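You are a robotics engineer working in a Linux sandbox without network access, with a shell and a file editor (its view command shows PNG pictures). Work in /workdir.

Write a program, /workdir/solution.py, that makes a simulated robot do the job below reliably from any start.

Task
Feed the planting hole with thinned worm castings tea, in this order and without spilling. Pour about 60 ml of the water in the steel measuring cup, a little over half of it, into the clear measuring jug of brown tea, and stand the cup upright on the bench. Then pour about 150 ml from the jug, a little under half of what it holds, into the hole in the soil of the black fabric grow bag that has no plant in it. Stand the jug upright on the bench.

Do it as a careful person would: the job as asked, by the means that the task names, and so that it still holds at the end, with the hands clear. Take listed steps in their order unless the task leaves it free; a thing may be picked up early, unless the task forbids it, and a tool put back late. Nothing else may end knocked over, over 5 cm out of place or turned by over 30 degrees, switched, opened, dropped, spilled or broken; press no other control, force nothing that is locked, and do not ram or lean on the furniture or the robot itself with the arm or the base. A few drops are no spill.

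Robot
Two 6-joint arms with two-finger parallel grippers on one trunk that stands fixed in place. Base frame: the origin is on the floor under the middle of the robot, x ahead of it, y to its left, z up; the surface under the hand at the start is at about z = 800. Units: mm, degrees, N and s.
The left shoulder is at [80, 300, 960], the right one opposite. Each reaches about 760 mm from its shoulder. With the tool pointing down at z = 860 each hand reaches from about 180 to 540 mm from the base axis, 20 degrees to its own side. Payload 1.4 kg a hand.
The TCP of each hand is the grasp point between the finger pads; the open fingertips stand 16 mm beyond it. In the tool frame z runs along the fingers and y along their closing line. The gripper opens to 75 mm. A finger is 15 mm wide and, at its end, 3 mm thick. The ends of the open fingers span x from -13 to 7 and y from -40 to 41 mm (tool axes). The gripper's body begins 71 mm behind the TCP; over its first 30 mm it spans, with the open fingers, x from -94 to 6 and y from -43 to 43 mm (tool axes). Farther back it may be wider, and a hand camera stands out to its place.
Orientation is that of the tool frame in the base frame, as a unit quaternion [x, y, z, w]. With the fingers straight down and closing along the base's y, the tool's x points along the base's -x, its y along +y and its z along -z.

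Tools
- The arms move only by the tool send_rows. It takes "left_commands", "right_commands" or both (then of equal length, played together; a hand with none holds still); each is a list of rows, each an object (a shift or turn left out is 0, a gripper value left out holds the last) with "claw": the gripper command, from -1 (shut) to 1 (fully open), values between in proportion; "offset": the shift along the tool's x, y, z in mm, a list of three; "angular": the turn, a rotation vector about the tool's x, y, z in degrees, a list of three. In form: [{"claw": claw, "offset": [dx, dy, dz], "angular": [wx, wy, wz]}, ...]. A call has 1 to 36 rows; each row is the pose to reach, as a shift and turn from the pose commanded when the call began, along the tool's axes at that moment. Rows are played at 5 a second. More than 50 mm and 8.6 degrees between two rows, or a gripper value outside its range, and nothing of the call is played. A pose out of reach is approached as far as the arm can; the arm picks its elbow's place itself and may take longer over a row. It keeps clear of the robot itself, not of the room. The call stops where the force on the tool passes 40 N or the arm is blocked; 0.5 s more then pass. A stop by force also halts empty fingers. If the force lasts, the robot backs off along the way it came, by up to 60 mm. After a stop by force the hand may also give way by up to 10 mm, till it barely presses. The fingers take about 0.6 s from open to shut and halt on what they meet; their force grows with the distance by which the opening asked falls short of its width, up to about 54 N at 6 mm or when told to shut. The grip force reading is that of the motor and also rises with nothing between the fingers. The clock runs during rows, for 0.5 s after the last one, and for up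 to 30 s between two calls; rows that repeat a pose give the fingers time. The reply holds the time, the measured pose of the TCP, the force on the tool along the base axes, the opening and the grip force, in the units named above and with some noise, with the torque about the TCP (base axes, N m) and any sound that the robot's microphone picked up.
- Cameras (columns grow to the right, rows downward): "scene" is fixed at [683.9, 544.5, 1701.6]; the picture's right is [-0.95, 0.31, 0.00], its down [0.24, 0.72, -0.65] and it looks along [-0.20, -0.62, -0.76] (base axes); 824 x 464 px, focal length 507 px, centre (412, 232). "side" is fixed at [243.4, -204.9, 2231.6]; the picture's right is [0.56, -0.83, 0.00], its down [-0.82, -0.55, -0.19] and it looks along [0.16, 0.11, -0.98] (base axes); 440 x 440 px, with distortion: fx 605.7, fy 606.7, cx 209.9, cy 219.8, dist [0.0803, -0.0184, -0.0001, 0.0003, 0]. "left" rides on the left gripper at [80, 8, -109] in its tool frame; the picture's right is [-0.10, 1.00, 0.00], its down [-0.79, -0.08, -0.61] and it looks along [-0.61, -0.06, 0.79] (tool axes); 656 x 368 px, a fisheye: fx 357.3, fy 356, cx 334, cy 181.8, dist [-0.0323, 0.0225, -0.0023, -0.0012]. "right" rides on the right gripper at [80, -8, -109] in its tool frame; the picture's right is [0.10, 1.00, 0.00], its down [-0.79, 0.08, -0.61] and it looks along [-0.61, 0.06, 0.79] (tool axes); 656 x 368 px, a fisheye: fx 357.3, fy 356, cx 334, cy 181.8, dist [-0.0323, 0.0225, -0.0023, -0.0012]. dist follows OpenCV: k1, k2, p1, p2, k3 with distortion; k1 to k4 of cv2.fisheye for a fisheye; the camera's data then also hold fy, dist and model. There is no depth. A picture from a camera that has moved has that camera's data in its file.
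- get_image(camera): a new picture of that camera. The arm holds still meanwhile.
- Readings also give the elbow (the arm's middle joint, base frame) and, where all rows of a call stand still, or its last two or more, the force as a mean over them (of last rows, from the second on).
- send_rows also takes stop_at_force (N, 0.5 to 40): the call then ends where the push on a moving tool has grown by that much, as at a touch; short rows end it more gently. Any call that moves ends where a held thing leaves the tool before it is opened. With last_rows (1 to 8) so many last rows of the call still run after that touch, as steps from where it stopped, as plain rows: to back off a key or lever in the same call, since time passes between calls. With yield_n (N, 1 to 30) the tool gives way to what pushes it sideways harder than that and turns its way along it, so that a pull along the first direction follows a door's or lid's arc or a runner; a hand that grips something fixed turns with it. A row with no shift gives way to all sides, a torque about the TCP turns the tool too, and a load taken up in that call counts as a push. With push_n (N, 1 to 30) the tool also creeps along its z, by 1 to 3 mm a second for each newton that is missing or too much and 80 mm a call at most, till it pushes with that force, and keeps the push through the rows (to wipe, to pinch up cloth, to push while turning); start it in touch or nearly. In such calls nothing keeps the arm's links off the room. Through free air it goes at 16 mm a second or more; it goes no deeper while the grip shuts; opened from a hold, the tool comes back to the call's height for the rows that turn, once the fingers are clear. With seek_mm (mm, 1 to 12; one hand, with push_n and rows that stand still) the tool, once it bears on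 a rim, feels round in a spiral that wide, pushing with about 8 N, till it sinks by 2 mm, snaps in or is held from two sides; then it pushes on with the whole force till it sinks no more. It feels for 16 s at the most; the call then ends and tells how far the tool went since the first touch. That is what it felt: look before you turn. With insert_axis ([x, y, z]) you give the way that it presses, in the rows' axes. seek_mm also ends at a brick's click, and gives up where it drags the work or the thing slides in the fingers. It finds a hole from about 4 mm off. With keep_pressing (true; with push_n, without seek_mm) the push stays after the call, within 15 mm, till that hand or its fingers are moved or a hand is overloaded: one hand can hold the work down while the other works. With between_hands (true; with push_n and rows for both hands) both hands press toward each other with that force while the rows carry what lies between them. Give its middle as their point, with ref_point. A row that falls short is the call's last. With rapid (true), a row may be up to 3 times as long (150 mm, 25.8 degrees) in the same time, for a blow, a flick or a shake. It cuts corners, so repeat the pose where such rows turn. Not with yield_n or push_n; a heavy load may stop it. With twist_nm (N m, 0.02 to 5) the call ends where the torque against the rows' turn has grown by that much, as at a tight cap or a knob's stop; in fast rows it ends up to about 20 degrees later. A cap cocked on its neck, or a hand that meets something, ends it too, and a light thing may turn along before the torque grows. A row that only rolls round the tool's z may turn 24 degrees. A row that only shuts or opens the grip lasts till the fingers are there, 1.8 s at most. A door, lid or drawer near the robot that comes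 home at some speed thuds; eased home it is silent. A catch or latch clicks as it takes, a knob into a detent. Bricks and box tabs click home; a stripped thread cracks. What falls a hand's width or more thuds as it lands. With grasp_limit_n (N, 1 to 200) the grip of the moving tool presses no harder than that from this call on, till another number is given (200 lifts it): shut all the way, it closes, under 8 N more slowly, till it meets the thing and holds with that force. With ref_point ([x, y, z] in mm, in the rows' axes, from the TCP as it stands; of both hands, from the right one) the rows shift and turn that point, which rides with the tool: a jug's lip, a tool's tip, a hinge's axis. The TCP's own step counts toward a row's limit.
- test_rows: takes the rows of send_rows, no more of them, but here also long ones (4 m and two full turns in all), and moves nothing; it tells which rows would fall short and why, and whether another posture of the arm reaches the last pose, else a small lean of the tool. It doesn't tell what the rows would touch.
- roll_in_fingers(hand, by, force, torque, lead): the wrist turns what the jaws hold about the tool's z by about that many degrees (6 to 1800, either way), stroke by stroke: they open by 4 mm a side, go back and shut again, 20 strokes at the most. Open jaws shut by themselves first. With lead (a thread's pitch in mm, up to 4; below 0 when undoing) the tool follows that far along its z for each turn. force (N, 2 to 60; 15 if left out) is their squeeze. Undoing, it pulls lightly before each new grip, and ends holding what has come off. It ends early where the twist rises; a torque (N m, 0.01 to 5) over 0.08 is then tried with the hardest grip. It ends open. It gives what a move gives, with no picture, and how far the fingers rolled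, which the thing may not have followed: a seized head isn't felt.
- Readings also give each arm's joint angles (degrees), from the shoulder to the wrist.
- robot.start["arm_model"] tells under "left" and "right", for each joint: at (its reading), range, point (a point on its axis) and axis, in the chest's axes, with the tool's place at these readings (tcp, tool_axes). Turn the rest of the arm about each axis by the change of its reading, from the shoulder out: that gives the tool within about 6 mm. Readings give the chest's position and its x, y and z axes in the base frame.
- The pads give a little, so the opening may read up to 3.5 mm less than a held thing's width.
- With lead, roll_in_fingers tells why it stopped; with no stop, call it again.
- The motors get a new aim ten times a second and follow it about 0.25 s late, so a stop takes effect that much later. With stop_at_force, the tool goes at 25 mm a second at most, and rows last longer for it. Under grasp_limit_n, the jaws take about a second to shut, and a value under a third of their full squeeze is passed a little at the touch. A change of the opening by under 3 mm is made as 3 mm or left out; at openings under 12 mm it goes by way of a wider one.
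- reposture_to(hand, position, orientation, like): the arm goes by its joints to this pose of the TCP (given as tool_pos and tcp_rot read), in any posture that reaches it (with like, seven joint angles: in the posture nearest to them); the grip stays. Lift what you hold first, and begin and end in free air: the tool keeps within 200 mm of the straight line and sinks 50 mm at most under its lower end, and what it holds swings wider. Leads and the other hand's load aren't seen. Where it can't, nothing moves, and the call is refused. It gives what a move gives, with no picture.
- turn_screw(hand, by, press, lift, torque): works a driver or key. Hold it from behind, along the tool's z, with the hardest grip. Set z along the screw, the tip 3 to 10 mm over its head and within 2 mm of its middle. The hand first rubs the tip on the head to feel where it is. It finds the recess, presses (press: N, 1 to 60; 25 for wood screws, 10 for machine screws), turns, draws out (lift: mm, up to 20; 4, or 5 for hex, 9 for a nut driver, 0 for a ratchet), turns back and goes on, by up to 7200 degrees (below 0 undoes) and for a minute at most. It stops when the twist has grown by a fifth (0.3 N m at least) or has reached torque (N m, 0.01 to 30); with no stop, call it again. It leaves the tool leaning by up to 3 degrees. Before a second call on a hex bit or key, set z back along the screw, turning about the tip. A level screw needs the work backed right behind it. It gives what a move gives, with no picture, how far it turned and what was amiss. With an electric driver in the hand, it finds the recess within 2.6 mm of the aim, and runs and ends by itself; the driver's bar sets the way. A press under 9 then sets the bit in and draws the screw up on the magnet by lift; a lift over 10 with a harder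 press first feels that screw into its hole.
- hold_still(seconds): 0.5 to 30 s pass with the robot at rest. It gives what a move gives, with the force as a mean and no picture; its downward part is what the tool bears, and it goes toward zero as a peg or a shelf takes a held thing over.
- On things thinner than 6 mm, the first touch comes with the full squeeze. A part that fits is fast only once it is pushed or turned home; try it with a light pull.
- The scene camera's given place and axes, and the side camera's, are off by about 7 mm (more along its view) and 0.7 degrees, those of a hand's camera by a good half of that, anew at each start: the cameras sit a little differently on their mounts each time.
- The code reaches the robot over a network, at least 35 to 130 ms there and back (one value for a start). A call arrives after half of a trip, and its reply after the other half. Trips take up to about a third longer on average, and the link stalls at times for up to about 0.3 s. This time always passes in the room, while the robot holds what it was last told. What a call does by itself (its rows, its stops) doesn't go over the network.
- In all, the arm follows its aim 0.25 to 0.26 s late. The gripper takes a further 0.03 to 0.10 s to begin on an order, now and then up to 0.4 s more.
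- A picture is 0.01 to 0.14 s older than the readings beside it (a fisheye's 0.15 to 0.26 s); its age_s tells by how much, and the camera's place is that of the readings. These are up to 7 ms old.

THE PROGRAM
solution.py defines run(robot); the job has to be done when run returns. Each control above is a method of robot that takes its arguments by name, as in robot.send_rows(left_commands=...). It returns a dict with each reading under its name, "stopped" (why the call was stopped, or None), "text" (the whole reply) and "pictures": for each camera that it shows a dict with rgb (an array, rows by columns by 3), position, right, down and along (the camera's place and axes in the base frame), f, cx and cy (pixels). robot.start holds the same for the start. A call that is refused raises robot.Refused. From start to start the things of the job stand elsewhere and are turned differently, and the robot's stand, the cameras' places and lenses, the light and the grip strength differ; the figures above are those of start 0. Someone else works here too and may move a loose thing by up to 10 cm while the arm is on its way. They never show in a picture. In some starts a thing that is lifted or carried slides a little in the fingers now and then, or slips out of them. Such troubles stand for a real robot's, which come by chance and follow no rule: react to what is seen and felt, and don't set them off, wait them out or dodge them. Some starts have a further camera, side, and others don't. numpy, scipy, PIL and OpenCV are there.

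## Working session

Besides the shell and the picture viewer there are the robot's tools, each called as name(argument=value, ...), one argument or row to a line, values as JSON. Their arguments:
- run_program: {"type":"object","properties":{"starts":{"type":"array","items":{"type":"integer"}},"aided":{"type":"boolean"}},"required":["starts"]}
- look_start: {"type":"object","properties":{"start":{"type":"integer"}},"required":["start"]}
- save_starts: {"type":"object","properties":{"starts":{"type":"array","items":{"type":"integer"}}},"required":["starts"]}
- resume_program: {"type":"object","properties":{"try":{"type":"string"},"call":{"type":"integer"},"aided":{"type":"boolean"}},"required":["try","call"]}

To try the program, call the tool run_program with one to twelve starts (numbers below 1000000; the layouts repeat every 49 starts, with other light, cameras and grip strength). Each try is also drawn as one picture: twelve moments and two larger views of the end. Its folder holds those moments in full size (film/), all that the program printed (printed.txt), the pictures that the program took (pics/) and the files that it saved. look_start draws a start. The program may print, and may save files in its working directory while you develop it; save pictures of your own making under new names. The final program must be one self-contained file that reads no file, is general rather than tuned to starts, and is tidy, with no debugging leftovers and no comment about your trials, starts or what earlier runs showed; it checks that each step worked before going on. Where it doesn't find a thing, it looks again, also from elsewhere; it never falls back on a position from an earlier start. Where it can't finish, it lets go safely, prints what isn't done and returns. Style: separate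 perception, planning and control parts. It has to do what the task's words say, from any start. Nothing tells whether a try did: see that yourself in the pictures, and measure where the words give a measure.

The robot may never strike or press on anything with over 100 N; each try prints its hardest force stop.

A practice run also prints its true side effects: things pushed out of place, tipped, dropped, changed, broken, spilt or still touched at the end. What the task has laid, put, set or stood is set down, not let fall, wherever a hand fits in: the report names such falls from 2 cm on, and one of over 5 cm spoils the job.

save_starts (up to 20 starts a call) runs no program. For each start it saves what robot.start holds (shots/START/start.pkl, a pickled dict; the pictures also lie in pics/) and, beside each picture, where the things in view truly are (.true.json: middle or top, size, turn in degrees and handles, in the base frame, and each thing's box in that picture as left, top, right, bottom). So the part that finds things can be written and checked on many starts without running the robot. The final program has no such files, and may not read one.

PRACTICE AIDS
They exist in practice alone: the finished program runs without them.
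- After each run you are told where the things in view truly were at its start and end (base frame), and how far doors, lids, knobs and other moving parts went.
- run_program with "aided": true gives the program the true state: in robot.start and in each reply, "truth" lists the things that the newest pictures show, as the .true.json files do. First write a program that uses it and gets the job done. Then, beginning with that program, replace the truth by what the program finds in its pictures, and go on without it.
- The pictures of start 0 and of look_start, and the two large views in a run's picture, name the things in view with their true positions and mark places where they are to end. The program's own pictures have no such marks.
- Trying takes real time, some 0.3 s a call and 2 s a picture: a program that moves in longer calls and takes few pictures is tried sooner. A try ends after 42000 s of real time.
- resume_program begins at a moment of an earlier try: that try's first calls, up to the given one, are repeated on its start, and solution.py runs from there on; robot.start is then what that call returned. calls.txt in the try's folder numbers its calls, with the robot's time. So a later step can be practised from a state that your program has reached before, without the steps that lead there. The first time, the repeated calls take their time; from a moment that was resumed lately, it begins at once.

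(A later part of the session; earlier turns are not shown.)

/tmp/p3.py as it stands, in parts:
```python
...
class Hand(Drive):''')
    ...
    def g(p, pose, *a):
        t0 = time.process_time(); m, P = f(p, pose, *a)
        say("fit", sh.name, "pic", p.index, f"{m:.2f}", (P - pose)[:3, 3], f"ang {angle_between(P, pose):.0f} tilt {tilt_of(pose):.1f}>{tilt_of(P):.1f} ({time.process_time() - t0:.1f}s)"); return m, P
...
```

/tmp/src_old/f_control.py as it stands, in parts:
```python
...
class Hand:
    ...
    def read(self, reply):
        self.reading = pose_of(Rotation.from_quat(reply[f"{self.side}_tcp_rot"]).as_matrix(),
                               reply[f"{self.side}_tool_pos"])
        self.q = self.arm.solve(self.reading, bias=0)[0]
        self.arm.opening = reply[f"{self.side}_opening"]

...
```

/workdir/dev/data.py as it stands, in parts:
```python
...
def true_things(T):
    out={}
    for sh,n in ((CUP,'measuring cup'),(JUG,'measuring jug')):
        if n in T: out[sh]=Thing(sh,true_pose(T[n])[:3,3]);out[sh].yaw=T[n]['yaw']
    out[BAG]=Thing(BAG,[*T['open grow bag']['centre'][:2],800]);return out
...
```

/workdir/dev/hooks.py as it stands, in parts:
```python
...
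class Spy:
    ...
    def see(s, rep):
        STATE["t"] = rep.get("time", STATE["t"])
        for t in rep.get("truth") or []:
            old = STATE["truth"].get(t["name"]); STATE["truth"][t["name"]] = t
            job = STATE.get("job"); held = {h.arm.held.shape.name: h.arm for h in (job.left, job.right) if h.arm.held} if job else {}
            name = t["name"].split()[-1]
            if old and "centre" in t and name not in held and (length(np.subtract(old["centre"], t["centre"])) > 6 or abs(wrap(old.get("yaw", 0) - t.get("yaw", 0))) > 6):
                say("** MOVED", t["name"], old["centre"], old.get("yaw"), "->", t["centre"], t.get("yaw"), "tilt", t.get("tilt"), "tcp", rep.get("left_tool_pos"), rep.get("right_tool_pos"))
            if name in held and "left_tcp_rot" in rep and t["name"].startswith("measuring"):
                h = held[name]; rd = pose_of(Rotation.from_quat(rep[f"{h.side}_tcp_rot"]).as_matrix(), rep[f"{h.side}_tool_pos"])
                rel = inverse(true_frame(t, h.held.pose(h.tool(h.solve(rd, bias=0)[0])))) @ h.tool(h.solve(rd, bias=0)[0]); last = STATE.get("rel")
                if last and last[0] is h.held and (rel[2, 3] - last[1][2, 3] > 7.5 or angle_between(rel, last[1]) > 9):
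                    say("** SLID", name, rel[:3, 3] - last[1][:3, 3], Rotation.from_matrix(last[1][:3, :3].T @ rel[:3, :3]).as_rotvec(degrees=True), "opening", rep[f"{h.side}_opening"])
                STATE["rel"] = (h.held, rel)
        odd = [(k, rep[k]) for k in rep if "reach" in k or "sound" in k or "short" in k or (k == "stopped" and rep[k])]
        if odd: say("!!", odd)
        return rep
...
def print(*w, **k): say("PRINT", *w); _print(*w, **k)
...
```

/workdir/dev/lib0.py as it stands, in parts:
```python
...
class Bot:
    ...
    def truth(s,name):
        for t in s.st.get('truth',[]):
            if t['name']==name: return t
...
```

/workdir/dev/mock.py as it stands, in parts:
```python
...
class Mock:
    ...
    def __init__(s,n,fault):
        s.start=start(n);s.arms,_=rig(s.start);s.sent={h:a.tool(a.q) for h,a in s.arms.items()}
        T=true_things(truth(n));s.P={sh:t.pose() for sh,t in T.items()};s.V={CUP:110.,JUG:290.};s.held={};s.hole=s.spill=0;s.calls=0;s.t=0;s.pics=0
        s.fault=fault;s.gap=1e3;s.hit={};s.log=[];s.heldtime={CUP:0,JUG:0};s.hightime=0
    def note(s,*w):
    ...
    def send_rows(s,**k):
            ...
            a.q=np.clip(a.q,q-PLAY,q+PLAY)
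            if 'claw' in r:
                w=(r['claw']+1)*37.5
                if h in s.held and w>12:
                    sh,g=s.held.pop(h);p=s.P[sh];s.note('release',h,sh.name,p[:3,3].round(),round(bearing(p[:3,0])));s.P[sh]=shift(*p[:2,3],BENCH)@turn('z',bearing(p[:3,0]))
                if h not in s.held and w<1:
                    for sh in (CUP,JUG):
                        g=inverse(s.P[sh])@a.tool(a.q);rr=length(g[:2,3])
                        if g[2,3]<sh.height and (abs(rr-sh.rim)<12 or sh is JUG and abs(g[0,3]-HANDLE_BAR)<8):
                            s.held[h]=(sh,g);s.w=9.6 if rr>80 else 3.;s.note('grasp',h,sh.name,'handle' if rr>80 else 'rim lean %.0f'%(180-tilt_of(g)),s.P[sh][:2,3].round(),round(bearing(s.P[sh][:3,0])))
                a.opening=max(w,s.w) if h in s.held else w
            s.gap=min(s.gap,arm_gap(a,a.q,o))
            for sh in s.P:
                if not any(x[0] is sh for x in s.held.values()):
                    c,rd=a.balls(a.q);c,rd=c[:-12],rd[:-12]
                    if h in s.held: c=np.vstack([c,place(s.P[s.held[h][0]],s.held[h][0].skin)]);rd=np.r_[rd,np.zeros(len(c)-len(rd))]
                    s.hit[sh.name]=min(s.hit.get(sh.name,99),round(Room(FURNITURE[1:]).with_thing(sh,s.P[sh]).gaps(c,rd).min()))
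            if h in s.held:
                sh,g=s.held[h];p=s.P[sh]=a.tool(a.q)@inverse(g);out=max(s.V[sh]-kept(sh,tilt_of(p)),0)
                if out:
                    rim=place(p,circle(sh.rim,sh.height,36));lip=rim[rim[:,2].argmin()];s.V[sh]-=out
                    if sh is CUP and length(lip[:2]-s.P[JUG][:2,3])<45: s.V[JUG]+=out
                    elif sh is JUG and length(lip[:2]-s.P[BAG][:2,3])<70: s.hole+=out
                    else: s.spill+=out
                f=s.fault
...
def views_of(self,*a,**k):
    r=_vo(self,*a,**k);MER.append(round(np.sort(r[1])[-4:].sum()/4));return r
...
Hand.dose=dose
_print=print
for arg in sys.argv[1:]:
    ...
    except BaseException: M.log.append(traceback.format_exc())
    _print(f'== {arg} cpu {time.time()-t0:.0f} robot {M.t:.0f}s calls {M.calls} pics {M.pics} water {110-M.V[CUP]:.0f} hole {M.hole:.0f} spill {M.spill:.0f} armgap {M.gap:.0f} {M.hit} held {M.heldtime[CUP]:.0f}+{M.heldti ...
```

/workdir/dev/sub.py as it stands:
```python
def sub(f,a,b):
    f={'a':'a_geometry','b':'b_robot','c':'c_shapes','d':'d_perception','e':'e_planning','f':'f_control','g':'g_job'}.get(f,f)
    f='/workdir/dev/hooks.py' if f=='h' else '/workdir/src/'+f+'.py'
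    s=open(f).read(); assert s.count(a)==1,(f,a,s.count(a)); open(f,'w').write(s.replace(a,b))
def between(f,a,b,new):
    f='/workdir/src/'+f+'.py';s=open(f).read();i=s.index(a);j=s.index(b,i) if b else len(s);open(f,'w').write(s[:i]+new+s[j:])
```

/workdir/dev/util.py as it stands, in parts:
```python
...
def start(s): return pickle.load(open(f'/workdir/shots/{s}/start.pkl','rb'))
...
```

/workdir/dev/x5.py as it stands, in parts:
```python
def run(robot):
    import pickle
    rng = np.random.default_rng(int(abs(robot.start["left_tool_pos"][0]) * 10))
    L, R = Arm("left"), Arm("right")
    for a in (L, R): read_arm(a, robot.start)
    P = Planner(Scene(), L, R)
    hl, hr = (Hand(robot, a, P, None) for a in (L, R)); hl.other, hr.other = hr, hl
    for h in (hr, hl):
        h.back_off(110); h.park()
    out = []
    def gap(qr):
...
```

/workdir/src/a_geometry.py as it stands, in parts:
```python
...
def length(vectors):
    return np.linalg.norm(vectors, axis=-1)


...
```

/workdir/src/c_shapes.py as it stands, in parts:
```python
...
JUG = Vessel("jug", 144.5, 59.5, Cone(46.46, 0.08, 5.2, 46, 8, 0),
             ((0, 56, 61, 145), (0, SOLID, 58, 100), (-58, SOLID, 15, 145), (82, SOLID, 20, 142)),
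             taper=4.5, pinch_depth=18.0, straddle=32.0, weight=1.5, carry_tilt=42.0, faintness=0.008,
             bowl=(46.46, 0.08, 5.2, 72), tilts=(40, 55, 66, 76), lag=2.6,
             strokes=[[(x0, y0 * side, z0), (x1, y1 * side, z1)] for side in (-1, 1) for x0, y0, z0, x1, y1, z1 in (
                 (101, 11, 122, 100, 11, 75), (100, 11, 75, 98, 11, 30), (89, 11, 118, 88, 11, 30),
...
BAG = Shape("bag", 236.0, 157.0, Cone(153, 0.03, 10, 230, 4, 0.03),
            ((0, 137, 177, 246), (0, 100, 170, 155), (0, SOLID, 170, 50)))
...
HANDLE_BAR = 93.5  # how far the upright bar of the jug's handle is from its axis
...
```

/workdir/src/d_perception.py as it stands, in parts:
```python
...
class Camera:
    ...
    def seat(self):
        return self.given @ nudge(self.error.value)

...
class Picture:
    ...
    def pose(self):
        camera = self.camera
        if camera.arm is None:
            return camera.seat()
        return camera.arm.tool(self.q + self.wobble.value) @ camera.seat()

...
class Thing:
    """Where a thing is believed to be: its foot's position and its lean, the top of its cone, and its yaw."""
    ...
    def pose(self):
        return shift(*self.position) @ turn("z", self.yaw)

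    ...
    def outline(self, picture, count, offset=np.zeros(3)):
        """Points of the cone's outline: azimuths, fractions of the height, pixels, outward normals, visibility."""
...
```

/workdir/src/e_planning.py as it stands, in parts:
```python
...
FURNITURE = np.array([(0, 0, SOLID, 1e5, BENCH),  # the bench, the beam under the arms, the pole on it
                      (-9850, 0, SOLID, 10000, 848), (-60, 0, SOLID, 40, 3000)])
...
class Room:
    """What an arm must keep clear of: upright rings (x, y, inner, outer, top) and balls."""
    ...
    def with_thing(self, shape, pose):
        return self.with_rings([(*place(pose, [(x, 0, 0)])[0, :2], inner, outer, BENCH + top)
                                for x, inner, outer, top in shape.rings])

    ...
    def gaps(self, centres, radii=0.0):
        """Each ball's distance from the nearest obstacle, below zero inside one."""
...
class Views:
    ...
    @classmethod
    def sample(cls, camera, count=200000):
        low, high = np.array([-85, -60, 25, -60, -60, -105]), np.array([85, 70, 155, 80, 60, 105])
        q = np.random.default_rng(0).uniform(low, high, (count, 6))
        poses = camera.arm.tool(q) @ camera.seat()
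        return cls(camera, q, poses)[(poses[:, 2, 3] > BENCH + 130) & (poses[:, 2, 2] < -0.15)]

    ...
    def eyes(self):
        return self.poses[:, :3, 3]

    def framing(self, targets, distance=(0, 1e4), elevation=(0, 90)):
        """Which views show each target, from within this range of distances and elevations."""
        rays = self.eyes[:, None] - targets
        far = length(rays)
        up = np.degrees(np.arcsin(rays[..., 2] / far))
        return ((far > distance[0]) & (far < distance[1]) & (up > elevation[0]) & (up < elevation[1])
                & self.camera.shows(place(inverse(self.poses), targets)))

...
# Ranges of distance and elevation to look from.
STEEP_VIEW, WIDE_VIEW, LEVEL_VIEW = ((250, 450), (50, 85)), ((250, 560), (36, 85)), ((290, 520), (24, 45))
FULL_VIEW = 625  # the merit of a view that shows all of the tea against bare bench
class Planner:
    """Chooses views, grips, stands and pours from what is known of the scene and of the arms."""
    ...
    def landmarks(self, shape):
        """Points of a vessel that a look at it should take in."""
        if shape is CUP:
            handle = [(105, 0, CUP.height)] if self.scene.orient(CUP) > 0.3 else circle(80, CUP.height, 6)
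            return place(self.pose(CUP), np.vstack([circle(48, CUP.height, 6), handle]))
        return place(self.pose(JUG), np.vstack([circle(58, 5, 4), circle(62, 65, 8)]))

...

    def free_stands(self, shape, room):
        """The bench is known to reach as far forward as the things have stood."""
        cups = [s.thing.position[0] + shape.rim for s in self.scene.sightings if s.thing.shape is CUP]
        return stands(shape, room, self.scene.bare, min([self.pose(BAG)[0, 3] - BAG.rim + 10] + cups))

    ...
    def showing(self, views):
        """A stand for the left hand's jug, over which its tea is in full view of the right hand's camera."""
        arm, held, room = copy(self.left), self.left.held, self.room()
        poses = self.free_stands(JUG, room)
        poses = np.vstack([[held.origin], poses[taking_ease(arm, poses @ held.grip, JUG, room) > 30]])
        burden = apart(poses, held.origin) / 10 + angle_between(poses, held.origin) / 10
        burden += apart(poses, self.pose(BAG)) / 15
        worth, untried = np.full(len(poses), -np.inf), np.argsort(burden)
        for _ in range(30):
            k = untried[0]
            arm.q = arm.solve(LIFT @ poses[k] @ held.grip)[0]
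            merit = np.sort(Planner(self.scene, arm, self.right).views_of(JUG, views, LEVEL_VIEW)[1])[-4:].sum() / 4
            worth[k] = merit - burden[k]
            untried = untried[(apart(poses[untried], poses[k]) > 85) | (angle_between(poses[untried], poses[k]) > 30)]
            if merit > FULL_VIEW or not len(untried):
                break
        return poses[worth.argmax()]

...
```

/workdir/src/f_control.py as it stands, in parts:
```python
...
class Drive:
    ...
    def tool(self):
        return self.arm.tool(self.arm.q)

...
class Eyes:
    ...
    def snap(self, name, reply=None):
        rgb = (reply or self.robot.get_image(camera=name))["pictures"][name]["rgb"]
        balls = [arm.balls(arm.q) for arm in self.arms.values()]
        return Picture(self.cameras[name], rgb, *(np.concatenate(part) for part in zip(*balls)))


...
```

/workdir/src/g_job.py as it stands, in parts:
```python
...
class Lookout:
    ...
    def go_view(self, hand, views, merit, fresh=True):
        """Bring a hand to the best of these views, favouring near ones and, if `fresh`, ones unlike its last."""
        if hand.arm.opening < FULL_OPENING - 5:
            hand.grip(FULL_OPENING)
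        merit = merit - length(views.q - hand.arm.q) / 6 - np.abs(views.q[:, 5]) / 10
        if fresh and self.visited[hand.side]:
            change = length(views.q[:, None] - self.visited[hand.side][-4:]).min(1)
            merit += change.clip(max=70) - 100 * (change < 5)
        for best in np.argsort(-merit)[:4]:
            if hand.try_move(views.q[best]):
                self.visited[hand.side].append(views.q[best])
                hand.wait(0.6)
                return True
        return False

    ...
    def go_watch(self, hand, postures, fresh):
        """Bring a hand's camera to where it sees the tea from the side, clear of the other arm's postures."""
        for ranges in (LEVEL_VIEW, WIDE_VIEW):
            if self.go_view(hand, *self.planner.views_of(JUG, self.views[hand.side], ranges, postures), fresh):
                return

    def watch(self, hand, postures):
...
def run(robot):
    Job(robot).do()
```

```bash
cd /workdir && python3 - <<'E'
s=open('dev/mock.py').read()
s=s.replace("abs(g[0,3]-HANDLE_BAR)<8)","length(g[:2,3]-[HANDLE_BAR,0])<8)")
s=s.replace("s.hit[sh.name]=min(s.hit.get(sh.name,99),round(Room(FURNITURE[1:]).with_thing(sh,s.P[sh]).gaps(c,rd).min()))",
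"""gg=Room(FURNITURE[1:]).with_thing(sh,s.P[sh]).gaps(c,rd)
                    if gg.min()<s.hit.get(sh.name,(99,))[0]: s.hit[sh.name]=(round(gg.min()),)+((h,int(gg.argmin()),round(s.t),'/'.join(f.name for f in traceback.extract_stack()[-7:-4])) if gg.min()<8 else ())""")
open('dev/mock.py','w').write(s)
E
export OMP_NUM_THREADS=1; (timeout 400 python3 dev/mock.py $(seq 0 2 48) > /tmp/m1.txt 2>&1 &  timeout 400 python3 dev/mock.py $(seq 1 2 47) > /tmp/m2.txt 2>&1; wait); cat /tmp/m1.txt /tmp/m2.txt | sed 's/test_rows | //g; s/PRINT Water added.*//' | grep -v "^  " ; cat /tmp/m1.txt /tmp/m2.txt | sed 's/test_rows | //g; s/PRINT Water added.*//' | grep -B1 -E "Held|Trace|REFUS|nopath|BAD|REACH"
```

```text
== 0 cpu 8 robot 509s calls 250 pics 51 water 59 hole 145 spill 0 armgap 91 {'cup': (12,), 'bag': (27,), 'jug': (11,)} held 93+172 high 149
== 2 cpu 7 robot 432s calls 202 pics 46 water 59 hole 145 spill 0 armgap 78 {'jug': (12,), 'bag': (27,), 'cup': (16,)} held 92+123 high 137
== 4 cpu 8 robot 503s calls 238 pics 51 water 59 hole 146 spill 0 armgap 80 {'cup': (41,), 'jug': (11,), 'bag': (17,)} held 97+160 high 139
== 6 cpu 8 robot 492s calls 237 pics 50 water 59 hole 146 spill 0 armgap 79 {'cup': (31,), 'bag': (31,), 'jug': (9,)} held 105+156 high 132
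== 8 cpu 7 robot 464s calls 209 pics 46 water 59 hole 145 spill 0 armgap 79 {'jug': (13,), 'bag': (31,), 'cup': (39,)} held 98+140 high 144
== 10 cpu 7 robot 436s calls 204 pics 45 water 59 hole 141 spill 0 armgap 79 {'bag': (32,), 'cup': (25,), 'jug': (8,)} held 88+130 high 133
== 12 cpu 6 robot 430s calls 200 pics 45 water 59 hole 145 spill 0 armgap 74 {'cup': (39,), 'jug': (14,), 'bag': (30,)} held 103+128 high 141
== 14 cpu 8 robot 491s calls 233 pics 50 water 59 hole 145 spill 0 armgap 84 {'bag': (31,), 'cup': (43,), 'jug': (11,)} held 90+158 high 136
== 16 cpu 12 robot 839s calls 369 pics 96 water 0 hole 0 spill 0 armgap 71 {'bag': (18,), 'cup': (20,), 'jug': (18,)} held 361+35 high 2
== 18 cpu 8 robot 503s calls 238 pics 50 water 59 hole 146 spill 0 armgap 80 {'cup': (33,), 'bag': (24,), 'jug': (11,)} held 100+158 high 142
== 20 cpu 7 robot 495s calls 237 pics 50 water 59 hole 145 spill 0 armgap 80 {'cup': (35,), 'jug': (11,), 'bag': (24,)} held 89+164 high 134
== 22 cpu 8 robot 513s calls 244 pics 50 water 59 hole 146 spill 0 armgap 79 {'jug': (9,), 'bag': (31,), 'cup': (48,)} held 95+164 high 139
== 24 cpu 7 robot 490s calls 236 pics 51 water 59 hole 145 spill 0 armgap 79 {'bag': (19,), 'cup': (39,), 'jug': (11,)} held 94+162 high 138
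== 26 cpu 11 robot 761s calls 316 pics 95 water 0 hole 0 spill 0 armgap 72 {'bag': (-4, 'left', 16, 7, 'attempt/survey/back_off'), 'jug': (71,), 'cup': (39,)} held 387+0 high 0
== 28 cpu 8 robot 509s calls 238 pics 51 water 59 hole 142 spill 0 armgap 74 {'jug': (9,), 'cup': (31,), 'bag': (33,)} held 99+162 high 134
== 30 cpu 8 robot 497s calls 234 pics 50 water 59 hole 146 spill 0 armgap 78 {'bag': (-25, 'left', 16, 8, 'survey/park/try_move'), 'cup': (39,), 'jug': (10,)} held 95+161 high 136
== 32 cpu 8 robot 470s calls 235 pics 50 water 59 hole 146 spill 0 armgap 86 {'jug': (10,), 'cup': (31,), 'bag': (30,)} held 86+157 high 135
== 34 cpu 8 robot 516s calls 241 pics 51 water 59 hole 141 spill 0 armgap 79 {'jug': (9,), 'bag': (24,), 'cup': (28,)} held 95+169 high 136
== 36 cpu 9 robot 515s calls 241 pics 51 water 59 hole 140 spill 0 armgap 77 {'bag': (32,), 'cup': (43,), 'jug': (10,)} held 93+161 high 135
== 38 cpu 7 robot 438s calls 206 pics 46 water 59 hole 144 spill 0 armgap 83 {'jug': (9,), 'bag': (32,), 'cup': (41,)} held 95+125 high 134
== 40 cpu 7 robot 535s calls 250 pics 50 water 59 hole 146 spill 0 armgap 99 {'cup': (30,), 'jug': (10,), 'bag': (30,)} held 90+177 high 139
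== 42 cpu 7 robot 495s calls 233 pics 51 water 59 hole 141 spill 0 armgap 112 {'cup': (39,), 'bag': (20,), 'jug': (11,)} held 85+152 high 126
== 44 cpu 8 robot 481s calls 234 pics 50 water 59 hole 145 spill 0 armgap 102 {'cup': (39,), 'jug': (9,), 'bag': (32,)} held 91+152 high 133
== 46 cpu 8 robot 504s calls 240 pics 50 water 59 hole 146 spill 0 armgap 92 {'jug': (10,), 'bag': (32,), 'cup': (35,)} held 87+160 high 127
== 48 cpu 8 robot 518s calls 241 pics 51 water 59 hole 146 spill 0 armgap 79 {'bag': (19,), 'jug': (10,), 'cup': (20,)} held 99+157 high 130
== 1 cpu 8 robot 419s calls 201 pics 46 water 59 hole 145 spill 0 armgap 79 {'jug': (11,), 'bag': (32,), 'cup': (26,)} held 91+126 high 137
== 3 cpu 7 robot 493s calls 238 pics 51 water 59 hole 145 spill 0 armgap 78 {'bag': (24,), 'jug': (9,), 'cup': (38,)} held 95+161 high 127
== 5 cpu 8 robot 526s calls 244 pics 51 water 59 hole 145 spill 0 armgap 80 {'jug': (9,), 'bag': (32,), 'cup': (31,)} held 96+171 high 141
== 7 cpu 8 robot 516s calls 236 pics 52 water 59 hole 141 spill 0 armgap 90 {'jug': (11,), 'bag': (24,), 'cup': (20,)} held 103+159 high 137
== 9 cpu 7 robot 518s calls 242 pics 51 water 59 hole 141 spill 0 armgap 78 {'bag': (-25, 'left', 16, 7, 'attempt/survey/back_off'), 'jug': (11,), 'cup': (32,)} held 92+164 high 135
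== 11 cpu 7 robot 509s calls 238 pics 50 water 60 hole 143 spill 0 armgap 83 {'jug': (9,), 'bag': (5, 'left', 25, 379, 'dose/dose/tip'), 'cup': (43,)} held 104+163 high 140
== 13 cpu 8 robot 508s calls 241 pics 50 water 59 hole 145 spill 0 armgap 79 {'cup': (31,), 'jug': (10,), 'bag': (32,)} held 99+158 high 136
== 15 cpu 8 robot 501s calls 238 pics 51 water 59 hole 144 spill 0 armgap 79 {'jug': (9,), 'cup': (33,), 'bag': (32,)} held 87+158 high 127
== 17 cpu 8 robot 503s calls 241 pics 50 water 59 hole 144 spill 0 armgap 76 {'cup': (39,), 'jug': (10,), 'bag': (24,)} held 95+157 high 137
== 19 cpu 7 robot 432s calls 206 pics 46 water 59 hole 146 spill 0 armgap 78 {'jug': (10,), 'bag': (31,), 'cup': (40,)} held 90+127 high 136
== 21 cpu 8 robot 504s calls 235 pics 50 water 59 hole 141 spill 0 armgap 76 {'bag': (14,), 'cup': (39,), 'jug': (11,)} held 92+160 high 131
== 23 cpu 7 robot 397s calls 196 pics 45 water 59 hole 145 spill 0 armgap 79 {'jug': (12,), 'bag': (24,), 'cup': (20,)} held 91+126 high 137
== 25 cpu 8 robot 505s calls 233 pics 50 water 59 hole 144 spill 0 armgap 79 {'jug': (7, 'right', 11, 0, 'attempt/survey/back_off'), 'bag': (18,), 'cup': (43,)} held 99+152 high 132
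== 27 cpu 8 robot 513s calls 245 pics 50 water 59 hole 145 spill 0 armgap 102 {'cup': (39,), 'jug': (10,), 'bag': (32,)} held 94+157 high 129
== 29 cpu 8 robot 538s calls 247 pics 51 water 59 hole 141 spill 0 armgap 79 {'jug': (10,), 'bag': (30,), 'cup': (32,)} held 101+158 high 129
== 31 cpu 8 robot 525s calls 241 pics 51 water 59 hole 145 spill 0 armgap 88 {'jug': (10,), 'bag': (24,), 'cup': (50,)} held 95+158 high 139
== 33 cpu 8 robot 510s calls 242 pics 51 water 59 hole 145 spill 0 armgap 80 {'cup': (48,), 'jug': (11,), 'bag': (16,)} held 100+155 high 132
== 35 cpu 8 robot 506s calls 238 pics 50 water 59 hole 145 spill 0 armgap 71 {'cup': (41,), 'jug': (10,), 'bag': (24,)} held 108+157 high 134
== 37 cpu 12 robot 821s calls 363 pics 77 water 59 hole 145 spill 0 armgap 69 {'cup': (20,), 'bag': (27,), 'jug': (9,)} held 214+184 high 143
== 39 cpu 9 robot 504s calls 240 pics 51 water 59 hole 145 spill 0 armgap 103 {'cup': (44,), 'jug': (10,), 'bag': (32,)} held 100+155 high 136
== 41 cpu 8 robot 499s calls 238 pics 51 water 59 hole 145 spill 0 armgap 79 {'jug': (9,), 'bag': (16,), 'cup': (46,)} held 97+156 high 137
== 43 cpu 8 robot 505s calls 236 pics 51 water 59 hole 145 spill 0 armgap 103 {'jug': (11,), 'cup': (36,), 'bag': (32,)} held 92+159 high 138
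== 45 cpu 8 robot 416s calls 200 pics 46 water 59 hole 145 spill 0 armgap 129 {'jug': (10,), 'cup': (14,), 'bag': (32,)} held 85+123 high 132
== 47 cpu 8 robot 516s calls 238 pics 51 water 59 hole 144 spill 0 armgap 73 {'jug': (9,), 'cup': (41,), 'bag': (32,)} held 101+162 high 131
== 16 cpu 12 robot 839s calls 369 pics 96 water 0 hole 0 spill 0 armgap 71 {'bag': (18,), 'cup': (20,), 'jug': (18,)} held 361+35 high 2
   grasp right jug handle [ 653. -140.] 81 | release right jug [ 575. -299.  799.] 100 | grasp right cup rim lean 35 [ 477. -148.] -171 | PRINT Held up: the jug does not show where it was. | release right cup [ 486. -150.  804.] 180 | grasp right cup rim lean 35 [ 486. -150.] 180 | PRINT Held up: the jug does not show where it was. | release right cup [ 486. -148.  803.] -180 | grasp right cup rim lean 35 [ 486. -148.] -180 | PRINT Held up: the jug does not show where it was. | release right cup [ 487. -149.  803.] -180 | grasp right cup rim lean 35 [ 487. -149.] -180 | PRINT Held up: the jug does not show where it was. | release right cup [ 487. -150.  803.] 180 | grasp right cup rim lean 35 [ 487. -150.] 180 | PRINT Held up: the jug does not show where it was. | release right cup [ 487. -149.  803.] -180 | grasp right cup rim lean 35 [ 487. -149.] -180 | PRINT Held up: the jug does not show where it was. | release right cup [ 487. -150.  803.] -180 | grasp right cup rim lean 35 [ 487. -150.] -180 | PRINT Held up: the jug does not show where it was. | release right cup [ 487. -149.  803.] -180 | PRINT Not done: adding the water to the tea and standing the cup; pouring the tea into the hole and standing the jug. | 
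--
== 26 cpu 11 robot 761s calls 316 pics 95 water 0 hole 0 spill 0 armgap 72 {'bag': (-4, 'left', 16, 7, 'attempt/survey/back_off'), 'jug': (71,), 'cup': (39,)} held 387+0 high 0
   grasp right cup rim lean 35 [432.  37.] -85 | PRINT Held up: the jug does not show where it was. | release right cup [435.  31. 803.] -100 | grasp right cup rim lean 35 [435.  31.] -100 | PRINT Held up: the jug does not show where it was. | release right cup [435.  31. 803.] -100 | grasp right cup rim lean 35 [435.  31.] -100 | PRINT Held up: the jug does not show where it was. | release right cup [435.  32. 803.] -100 | grasp right cup rim lean 35 [435.  32.] -100 | PRINT Held up: the jug does not show where it was. | release right cup [435.  32. 803.] -100 | grasp right cup rim lean 35 [435.  32.] -100 | PRINT Held up: the jug does not show where it was. | release right cup [435.  32. 803.] -100 | grasp right cup rim lean 35 [435.  32.] -100 | PRINT Held up: the jug does not show where it was. | release right cup [436.  31. 804.] -100 | grasp right cup rim lean 35 [436.  31.] -100 | PRINT Held up: the jug does not show where it was. | release right cup [436.  31. 803.] -100 | PRINT Not done: adding the water to the tea and standing the cup; pouring the tea into the hole and standing the jug. | 
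--
== 37 cpu 12 robot 821s calls 363 pics 77 water 59 hole 145 spill 0 armgap 69 {'cup': (20,), 'bag': (27,), 'jug': (9,)} held 214+184 high 143
   grasp right jug rim lean 45 [ 663. -240.] 81 | release right jug [ 579. -301.  805.] 81 | grasp right cup rim lean 35 [ 499. -178.] -108 | PRINT Held up: the jug does not show where it was. | release right cup [ 488. -179.  805.] -100 | grasp right cup rim lean 25 [ 488. -179.] -100 | PRINT Held up: the jug was not found standing on the bench. | release right cup [ 456. -179.  804.] -100 | grasp right cup rim lean 35 [ 456. -179.] -100 | go cup 34 | go cup 59 | release right cup [ 458. -391.  804.] -140 | grasp right jug handle [ 579. -301.] 81 | release right jug [ 512. -210.  806.] 80 | grasp left jug handle [ 512. -210.] 80 | showing [670] [ 512. -210.] 80 0s | go jug 74 | go jug 145 | release left jug [ 511. -210.  793.] 80 | 
```

```bash
cd /workdir && cat > /tmp/q.py <<'E'
import sys
src=open('/workdir/dev/mock.py').read()
i=src.index('_print=print')
exec(src[:i])
for n in (9,26,30,25):
    st=start(n);T=true_things(truth(n));print(n,st['left_tool_pos'],st['right_tool_pos'],{k.name:v.position for k,v in T.items()})
_gw=Lookout.go_watch
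def go_watch(self,hand,postures,fresh):
    for r in (LEVEL_VIEW,WIDE_VIEW):
        v,m=self.planner.views_of(JUG,self.views[hand.side],r,postures);print('   views',len(v),np.sort(m)[-3:])
    _gw(self,hand,postures,fresh)
    p=self.eyes.snap(hand.side);t=Thing(JUG,M.P[JUG][:3,3]);print('   vis',t.outline(p,72)[4].mean(),p.pose()[:3,3],M.P[JUG][:3,3],M.P[BAG][:3,3])
    if fresh: raise SystemExit
Lookout.go_watch=go_watch
for n in (16,26,37):
    M=Mock(n,[]);print(n)
    try: run(M)
    except SystemExit: pass
E
OMP_NUM_THREADS=1 timeout 100 python3 /tmp/q.py
```

```text
9 [499.8, 298.6, 893.7] [396.3, -303.1, 884.1] {'cup': array([ 480.72, -114.6 ,  800.  ]), 'jug': array([610. , -49.9, 800. ]), 'bag': array([550., 270., 800.])}
26 [496.8, 221.0, 954.3] [398.2, -302.8, 884.6] {'cup': array([432.21,  37.33, 800.  ]), 'jug': array([ 588.6 , -131.29,  800.  ]), 'bag': array([551., 272., 800.])}
30 [498.9, 300.3, 887.8] [396.5, -298.3, 884.4] {'cup': array([367.75,  20.67, 800.  ]), 'jug': array([554.84, -51.19, 800.  ]), 'bag': array([550., 270., 800.])}
25 [376.7, 408.0, 885.1] [395.3, -300.6, 886.2] {'cup': array([ 324.31, -181.74,  800.  ]), 'jug': array([ 552.09, -296.47,  800.  ]), 'bag': array([500., 170., 800.])}
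16
   views 2 [252.24 267.48]
   views 18 [368.52 382.06 492.03]
   vis 1.0 [ 553.8   215.09 1204.18] [ 652.64 -139.91  800.  ] [600. 221. 800.]
   views 1 [193.16]
   views 4 [649.53 650.68 670.  ]
   vis 0.0 [ 288.62   70.49 1072.36] [ 574.54 -299.41  800.  ] [600. 221. 800.]
   views 1 [193.16]
   views 4 [649.53 650.68 670.  ]
   vis 0.0 [ 288.3    71.03 1071.81] [ 574.54 -299.41  800.  ] [600. 221. 800.]
26
   views 12 [364.92 411.4  411.42]
   views 26 [642.17 651.35 670.  ]
   vis 0.5476190476190477 [ 204.99  132.25 1069.99] [ 588.6  -131.29  800.  ] [551. 272. 800.]
   views 12 [364.92 411.4  411.42]
   views 26 [642.17 651.35 670.  ]
   vis 0.5833333333333334 [ 210.18  126.76 1057.08] [ 588.6  -131.29  800.  ] [551. 272. 800.]
37
   views 20 [564.92 573.33 602.16]
   views 15 [503.33 536.74 538.14]
   vis 1.0 [ 246.25  -83.54 1098.31] [ 662.64 -239.91  800.  ] [600. 171. 800.]
   views 1 [428.]
   views 5 [643.4  644.03 663.16]
   vis 0.5476190476190477 [ 194.28  -55.99 1052.69] [ 579.36 -301.06  800.  ] [600. 171. 800.]
   views 1 [428.]
   views 5 [643.4  644.03 663.16]
   vis 0.5476190476190477 [ 193.71  -55.45 1051.25] [ 579.36 -301.06  800.  ] [600. 171. 800.]
```

```bash
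cd /workdir && python3 - <<'E'
import sys; sys.path.insert(0,'dev')
from sub import *
sub('e','((250, 560), (36, 85)), ((290, 520), (24, 45))','((250, 560), (36, 85)), ((290, 600), (24, 65))')
sub('e','''    def free_stands(self, shape, room):''','''    def level_views(self, views, postures=()):
        """Views of the tea's level and their merits; it shows less from far off or from above."""
        views, merit = self.views_of(JUG, views, LEVEL_VIEW, postures)
        far, up = views.ranges(self.landmarks(JUG).mean(0)[None])
        return views, merit - 0.6 * np.maximum(far[:, 0] - 500, 0) - 7 * np.maximum(up[:, 0] - 43, 0)

    def free_stands(self, shape, room):''')
sub('e','''    def framing(self, targets, distance=(0, 1e4), elevation=(0, 90)):
        """Which views show each target, from within this range of distances and elevations."""
        rays = self.eyes[:, None] - targets
        far = length(rays)
        up = np.degrees(np.arcsin(rays[..., 2] / far))
''','''    def ranges(self, targets):
        """Each eye's distance from each target, and its elevation over it."""
        rays = self.eyes[:, None] - targets
        return length(rays), np.degrees(np.arcsin(rays[..., 2] / length(rays)))

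    def framing(self, targets, distance=(0, 1e4), elevation=(0, 90)):
        """Which views show each target, from within this range of distances and elevations."""
        far, up = self.ranges(targets)
''')
sub('e',"np.sort(Planner(self.scene, arm, self.right).views_of(JUG, views, LEVEL_VIEW)[1])[-4:].sum() / 4","np.sort(Planner(self.scene, arm, self.right).level_views(views)[1])[-4:].sum() / 4")
sub('e',"count=200000","count=500000")
sub('g','''        for ranges in (LEVEL_VIEW, WIDE_VIEW):
            if self.go_view(hand, *self.planner.views_of(JUG, self.views[hand.side], ranges, postures), fresh):
                return
''','''        self.go_view(hand, *self.planner.level_views(self.views[hand.side], postures), fresh)
''')
s=open('dev/mock.py').read()
s=s.replace("_print=print\n","""_gw=Lookout.go_watch
def go_watch(self,hand,postures,fresh):
    v,m=self.planner.level_views(self.views[hand.side],postures);_gw(self,hand,postures,fresh)
    k=length(v.q-hand.aim).argmin() if len(v) else None
    M.W.append(f"{hand.side[0]}:{len(v)}"+(":%.0f/%.0f/%.0f"%(m[k],*[x[k,0] for x in v.ranges(self.planner.landmarks(JUG).mean(0)[None])]) if len(v) else ''))
Lookout.go_watch=go_watch
_print=print
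""").replace("s.fault=fault;","s.fault=fault;s.W=[];").replace("high {M.hightime:.0f}\\n  '","high {M.hightime:.0f}\\n W {n}',*M.W,'\\n  '")
open('dev/mock.py','w').write(s)
E
export OMP_NUM_THREADS=1; (timeout 400 python3 dev/mock.py 16 26 0 4 6 8 14 18 20 22 24 > /tmp/m1.txt 2>&1 &  timeout 400 python3 dev/mock.py 37 3 9 11 25 29 34 40 42 48 30 > /tmp/m2.txt 2>&1; wait); cat /tmp/m1.txt /tmp/m2.txt | grep  "^ W" ; cat /tmp/m1.txt /tmp/m2.txt | grep "^==" | cut -c1-90;  cat /tmp/m1.txt /tmp/m2.txt | sed 's/test_rows | //g; s/PRINT Water added.*//' | grep -B1 -E "Held|Trace|REFUS|nopath|BAD|REACH" | cut -c1-900
```

```text
 W 16 l:235:501/489/53 l:137:635/525/41 l:397:560/537/46 l:397:560/537/46 r:733:655/439/27 r:1016:670/448/41 r:1012:670/449/42 r:1015:670/448/41 r:1481:670/444/32 r:1481:670/394/31 r:1481:670/455/31 
 W 26 l:316:596/495/53 l:882:618/495/36 r:403:581/446/42 r:1229:670/483/39 r:1227:670/484/39 r:1228:670/483/39 r:1479:659/347/45 r:1479:662/499/44 r:1479:670/488/42 
 W 0 l:485:590/503/28 l:462:655/525/25 r:895:603/421/43 r:1218:633/481/43 r:1219:633/481/44 r:1215:633/481/43 r:1460:670/447/33 r:1460:670/494/38 r:1460:670/401/35 
 W 4 l:297:613/549/25 l:517:570/469/46 r:543:640/522/24 r:886:670/448/42 r:886:670/448/43 r:877:670/449/43 r:1442:670/486/37 r:1442:670/390/43 r:1442:670/459/38 
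 W 6 l:375:579/527/32 l:602:590/487/28 r:668:582/508/43 r:1085:629/480/44 r:1088:629/481/44 r:1085:629/480/44 r:1458:670/379/32 r:1458:670/441/35 r:1458:670/475/34 
 W 8 l:480:608/522/37 r:415:582/431/44 r:863:659/439/43 r:862:659/439/43 r:865:658/441/43 r:1448:670/425/39 r:1448:670/495/38 r:1448:670/353/43 
 W 14 l:504:617/529/40 l:546:596/505/30 r:1203:644/438/27 r:1250:670/396/40 r:1243:670/398/40 r:1242:670/398/40 r:1463:670/470/39 r:1463:670/423/40 r:1463:670/367/42 
 W 18 l:495:649/535/38 l:635:656/502/40 r:1257:653/493/25 r:1320:670/382/37 r:1316:670/382/37 r:1316:670/382/37 r:1474:670/427/41 r:1474:666/391/44 r:1474:669/429/43 
 W 20 l:465:648/536/38 l:805:606/507/40 r:598:613/497/26 r:618:653/408/33 r:618:653/409/33 r:617:653/408/33 r:1411:670/385/35 r:1411:670/416/38 r:1411:670/350/32 
 W 22 l:363:621/538/42 l:461:623/550/36 r:911:645/407/27 r:741:670/416/36 r:751:670/417/36 r:750:670/416/36 r:1407:670/426/27 r:1407:670/330/37 r:1407:670/470/35 
 W 24 l:734:668/497/41 l:488:660/517/41 r:854:642/482/28 r:1090:670/493/42 r:1091:670/493/42 r:1089:670/492/42 r:1480:670/476/35 r:1480:670/434/28 r:1480:670/412/36 
 W 37 l:253:595/512/30 l:108:628/558/43 l:214:444/524/26 r:1026:657/465/24 r:1166:670/406/33 r:1172:670/406/33 r:1172:670/406/33 r:1475:670/378/43 r:1475:670/479/25 r:1475:670/462/27 
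 W 3 l:509:580/505/33 l:520:653/484/43 r:863:605/396/33 r:1233:645/483/44 r:1241:645/484/44 r:1235:645/483/44 r:1448:670/454/40 r:1448:670/361/38 r:1448:670/424/33 
 W 9 l:545:587/500/25 l:293:651/498/29 r:757:621/416/24 r:835:646/491/41 r:829:646/491/41 r:830:646/491/41 r:1470:670/486/36 r:1470:670/484/28 r:1470:670/407/37 
 W 11 l:120:494/503/50 l:562:621/488/29 r:895:662/456/24 r:1065:670/418/32 r:1062:670/450/32 r:1061:670/450/32 r:1468:670/474/33 r:1468:670/490/27 r:1468:670/455/32 
 W 25 l:138:666/475/40 l:334:635/556/43 r:775:634/397/27 r:843:670/387/42 r:840:670/388/42 r:841:670/387/42 r:1431:670/366/41 r:1431:670/459/38 r:1431:670/500/39 
 W 29 l:575:660/490/42 l:567:660/490/42 r:919:622/437/43 r:904:620/373/38 r:910:620/374/38 r:906:620/373/38 r:1455:670/376/42 r:1455:670/414/27 r:1455:670/393/37 
 W 34 l:373:631/561/37 l:858:630/517/31 r:331:587/461/38 r:822:668/353/33 r:824:669/353/33 r:823:668/353/33 r:1464:670/460/29 r:1464:670/436/27 r:1464:670/436/35 
 W 40 l:451:658/515/32 l:522:670/490/33 r:911:670/494/25 r:726:670/389/34 r:746:670/393/35 r:744:670/392/35 r:1410:670/391/40 r:1410:669/359/30 r:1410:670/476/28 
 W 42 l:637:581/446/25 l:813:670/494/31 r:611:603/439/42 r:1142:637/412/38 r:1141:637/413/38 r:1141:637/412/38 r:1469:670/376/40 r:1469:670/455/42 r:1469:670/436/25 
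 W 48 l:588:618/489/42 l:391:646/522/39 r:1029:633/429/42 r:1071:640/482/47 r:1076:639/482/47 r:1078:639/481/47 r:1474:670/378/38 r:1474:670/454/33 r:1474:670/478/38 
 W 30 l:529:636/556/39 l:725:670/499/30 r:1211:641/489/27 r:1272:669/502/41 r:1279:670/378/43 r:1279:670/377/43 r:1485:670/324/33 r:1485:670/412/41 r:1485:670/414/37 
== 16 cpu 18 robot 672s calls 303 pics 67 water 59 hole 145 spill 0 armgap 73 {'bag': (18,
== 26 cpu 15 robot 492s calls 237 pics 51 water 59 hole 144 spill 0 armgap 80 {'bag': (-4,
== 0 cpu 15 robot 512s calls 250 pics 51 water 59 hole 145 spill 0 armgap 92 {'cup': (12,)
== 4 cpu 15 robot 518s calls 241 pics 51 water 59 hole 146 spill 0 armgap 80 {'cup': (41,)
== 6 cpu 14 robot 489s calls 238 pics 51 water 59 hole 146 spill 0 armgap 88 {'cup': (31,)
== 8 cpu 13 robot 427s calls 199 pics 46 water 59 hole 150 spill 0 armgap 79 {'jug': (13,)
== 14 cpu 14 robot 472s calls 232 pics 50 water 59 hole 145 spill 0 armgap 77 {'bag': (31,
== 18 cpu 14 robot 489s calls 237 pics 50 water 59 hole 146 spill 0 armgap 80 {'cup': (33,
== 20 cpu 14 robot 491s calls 239 pics 50 water 59 hole 145 spill 0 armgap 121 {'cup': (35
== 22 cpu 15 robot 515s calls 246 pics 50 water 59 hole 146 spill 0 armgap 77 {'jug': (9,)
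== 24 cpu 15 robot 493s calls 237 pics 51 water 59 hole 145 spill 0 armgap 79 {'bag': (19,
== 37 cpu 15 robot 598s calls 280 pics 58 water 59 hole 145 spill 0 armgap 91 {'cup': (34,
== 3 cpu 16 robot 502s calls 237 pics 52 water 59 hole 145 spill 0 armgap 78 {'bag': (24,)
== 9 cpu 14 robot 496s calls 240 pics 51 water 59 hole 145 spill 0 armgap 79 {'bag': (-25,
== 11 cpu 13 robot 500s calls 237 pics 50 water 60 hole 143 spill 0 armgap 74 {'jug': (9,)
== 25 cpu 14 robot 508s calls 235 pics 50 water 59 hole 144 spill 0 armgap 79 {'jug': (7, 
== 29 cpu 15 robot 519s calls 244 pics 51 water 59 hole 142 spill 0 armgap 79 {'jug': (10,
== 34 cpu 15 robot 518s calls 242 pics 51 water 59 hole 141 spill 0 armgap 79 {'jug': (9,)
== 40 cpu 13 robot 530s calls 251 pics 50 water 59 hole 146 spill 0 armgap 107 {'cup': (31
== 42 cpu 14 robot 485s calls 232 pics 51 water 59 hole 141 spill 0 armgap 113 {'cup': (39
== 48 cpu 15 robot 485s calls 239 pics 51 water 59 hole 146 spill 0 armgap 80 {'bag': (19,
== 30 cpu 15 robot 473s calls 234 pics 50 water 59 hole 146 spill 0 armgap 115 {'bag': (-2
 W 16 l:235:501/489/53 l:137:635/525/41 l:397:560/537/46 l:397:560/537/46 r:733:655/439/27 r:1016:670/448/41 r:1012:670/449/42 r:1015:670/448/41 r:1481:670/444/32 r:1481:670/394/31 r:1481:670/455/31 
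   grasp right jug handle [ 653. -140.] 81 | release right jug [ 575. -299.  799.] 100 | grasp right cup rim lean 35 [ 477. -148.] -171 | go cup 33 | go cup 59 | release right cup [ 458. -391.  804.] -160 | PRINT Held up: the jug does not show where it was. | grasp right jug handle [ 575. -299.] 100 | release right jug [ 545. -178.  804.] 100 | grasp left jug handle [ 545. -178.] 100 | showing [670] [ 545. -178.] 100 0s | go jug 75 | go jug 145 | release left jug [ 547. -180.  799.] 101 | 
```

```bash
cd /workdir && python3 - <<'E'
import sys; sys.path.insert(0,'dev')
from sub import *
sub('e','''        poses = camera.arm.tool(q) @ camera.seat()
        return cls''','''        poses = np.concatenate([camera.arm.tool(part) @ camera.seat() for part in np.array_split(q, 50)])
        return cls''')
sub('g','''favouring near ones and, if `fresh`, ones unlike its last."""''','''favouring near ones, and its last or, if `fresh`, others."""''')
sub('g','''        if fresh and self.visited[hand.side]:
            change = length(views.q[:, None] - self.visited[hand.side][-4:]).min(1)
            merit += change.clip(max=70) - 100 * (change < 5)
''','''        if self.visited[hand.side]:
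            changes = length(views.q[:, None] - self.visited[hand.side][-4:])
            change = changes.min(1)
            merit += change.clip(max=70) - 100 * (change < 5) if fresh else 25 * (changes[:, -1] < 1)
''')
E
export OMP_NUM_THREADS=1; (timeout 200 python3 dev/mock.py 1:slip:cup:20 1:slip:jug:20 1:slip:jug:150 27:slip:jug:20 > /tmp/m1.txt 2>&1 &  timeout 200 python3 dev/mock.py 1:stop:jug:60 1:stop:cup:50 8:stop:jug:30 8:slip:cup:120 > /tmp/m2.txt 2>&1; wait); cat /tmp/m1.txt /tmp/m2.txt | sed 's/test_rows | //g' | grep -v "^ W"
```

```text
== 1:slip:cup:20 cpu 15 robot 506s calls 243 pics 50 water 60 hole 146 spill 0 armgap 76 {'jug': (11,), 'bag': (33,), 'cup': (22,)} held 116+135 high 153
   grasp right cup rim lean 15 [ 309. -110.] 73 | SLIP | PRINT Held up: the right arm's move ended early (the held thing left the tool). | grasp right cup rim lean 15 [ 316. -105.] 83 | go cup 34 | go cup 60 | release right cup [ 356. -145.  806.] 100 | grasp left jug handle [ 509. -226.] 60 | showing [670] [ 509. -226.] 60 0s | go jug 78 | go jug 146 | release left jug [ 509. -229.  804.] 60 | PRINT Water added: 60 ml. Tea poured: 146 ml.
== 1:slip:jug:20 cpu 15 robot 518s calls 259 pics 52 water 59 hole 141 spill 0 armgap 78 {'jug': (3, 'left', 14, 326, 'feed_hole/fetch_jug/take'), 'bag': (-11, 'left', 25, 429, 'dose/dose/tip'), 'cup': (14,)} held 99+157 high 165
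   grasp right cup rim lean 15 [ 309. -110.] 73 | go cup 34 | go cup 59 | release right cup [ 353. -147.  804.] 100 | grasp left jug handle [ 509. -226.] 60 | SLIP | PRINT Held up: the left arm's move ended early (the held thing left the tool). | grasp left jug handle [ 511. -212.] 69 | showing [670] [ 511. -212.] 69 0s | go jug 69 | go jug 141 | release left jug [ 504. -207.  829.] 69 | OUT OF REACH left back_off | PRINT Held up: the left arm's move ended early (x). | OUT OF REACH left back_off | PRINT Held up: the left arm's move ended early (x). | OUT OF REACH left back_off | PRINT Held up: the left arm's move ended early (x). | PRINT Water added: 59 ml. Tea poured: 141 ml.
== 1:slip:jug:150 cpu 8 robot 294s calls 136 pics 37 water 59 hole 0 spill 0 armgap 78 {'jug': (11,), 'bag': (37,), 'cup': (27,)} held 99+15 high 61
   grasp right cup rim lean 15 [ 309. -110.] 73 | go cup 34 | go cup 59 | release right cup [ 353. -147.  804.] 100 | grasp left jug handle [ 509. -226.] 60 | showing [670] [ 509. -226.] 60 0s | SLIP | PRINT Held up: the left arm's move ended early (the held thing left the tool). | PRINT Held up: the jug has slipped out of the fingers and fallen. | OUT OF REACH left back_off | PRINT Held up: the left arm's move ended early (x). | OUT OF REACH left back_off | PRINT Held up: the left arm's move ended early (x). | OUT OF REACH left back_off | PRINT Held up: the left arm's move ended early (x). | PRINT Not done: pouring the tea into the hole and standing the jug. | PRINT Water added: 59 ml. Tea poured: 0 ml.
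== 27:slip:jug:20 cpu 17 robot 586s calls 292 pics 60 water 59 hole 145 spill 0 armgap 82 {'cup': (39,), 'jug': (9,), 'bag': (29,)} held 86+173 high 134
   grasp right cup rim lean 35 [ 388. -264.] 134 | go cup 34 | go cup 59 | release right cup [ 409. -360.  804.] 140 | grasp right jug rim lean 25 [ 544. -141.] -86 | SLIP | PRINT Held up: the right arm's move ended early (the held thing left the tool). | grasp right jug rim lean 25 [ 539. -141.] -76 | release right jug [ 519. -170.  814.] -140 | grasp left jug handle [ 519. -170.] -140 | showing [638, 640, 541, 670] [ 433. -180.] -160 1s | go jug 75 | go jug 145 | release left jug [ 432. -177.  798.] -160 | PRINT Water added: 59 ml. Tea poured: 145 ml.
== 1:stop:jug:60 cpu 20 robot 626s calls 289 pics 62 water 59 hole 133 spill 0 armgap 78 {'jug': (11,), 'bag': (27,), 'cup': (27,)} held 99+254 high 218
   grasp right cup rim lean 15 [ 309. -110.] 73 | go cup 34 | go cup 59 | release right cup [ 353. -147.  804.] 100 | grasp left jug handle [ 509. -226.] 60 | showing [670] [ 509. -226.] 60 0s | go jug 74 | STOP | PRINT Held up: the left arm's move ended early (force). | release left jug [ 541. -247.  806.] 60 | grasp left jug handle [ 541. -247.] 60 | showing [670] [ 541. -247.] 60 0s | go jug 86 | go jug 133 | release left jug [ 547. -252.  806.] 60 | PRINT Water added: 59 ml. Tea poured: 133 ml.
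== 1:stop:cup:50 cpu 18 robot 605s calls 297 pics 65 water 58 hole 145 spill 0 armgap 78 {'jug': (9,), 'bag': (32,), 'cup': (18,)} held 209+137 high 207
   grasp right cup rim lean 15 [ 309. -110.] 73 | go cup 34 | STOP | PRINT Held up: the right arm's move ended early (force). | release right cup [ 353. -118.  803.] 80 | grasp right cup rim lean 15 [ 353. -118.] 80 | go cup 54 | go cup 58 | release right cup [ 353. -148.  803.] 100 | grasp left jug handle [ 509. -226.] 60 | showing [670] [ 509. -226.] 60 0s | go jug 74 | go jug 145 | release left jug [ 507. -226.  793.] 60 | PRINT Water added: 58 ml. Tea poured: 145 ml.
== 8:stop:jug:30 cpu 15 robot 579s calls 268 pics 56 water 59 hole 149 spill 0 armgap -3 {'jug': (13,), 'bag': (31,), 'cup': (35,)} held 88+226 high 167
   grasp right cup rim lean 35 [310. -90.] -55 | go cup 34 | go cup 59 | release right cup [353. -26. 804.] -140 | grasp left jug handle [537. -89.] -97 | showing [604, 652, 642, 653, 669] [ 503. -300.] -160 1s | STOP | PRINT Held up: the left arm's move ended early (force). | release left jug [537. -95. 811.] -100 | grasp left jug handle [537. -95.] -100 | showing [570, 630, 640, 654] [ 353. -300.] -160 0s | go jug 78 | go jug 149 | release left jug [ 355. -307.  810.] -160 | PRINT Water added: 59 ml. Tea poured: 149 ml.
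== 8:slip:cup:120 cpu 5 robot 163s calls 60 pics 21 water 0 hole 0 spill 0 armgap 116 {'jug': (76,), 'bag': (81,), 'cup': (39,)} held 15+0 high 1
   grasp right cup rim lean 35 [310. -90.] -55 | SLIP | PRINT Held up: the right arm's move ended early (the held thing left the tool). | PRINT Held up: the cup has slipped out of the fingers and fallen. | PRINT Not done: adding the water to the tea and standing the cup; pouring the tea into the hole and standing the jug. | PRINT Water added: 0 ml. Tea poured: 0 ml.
```

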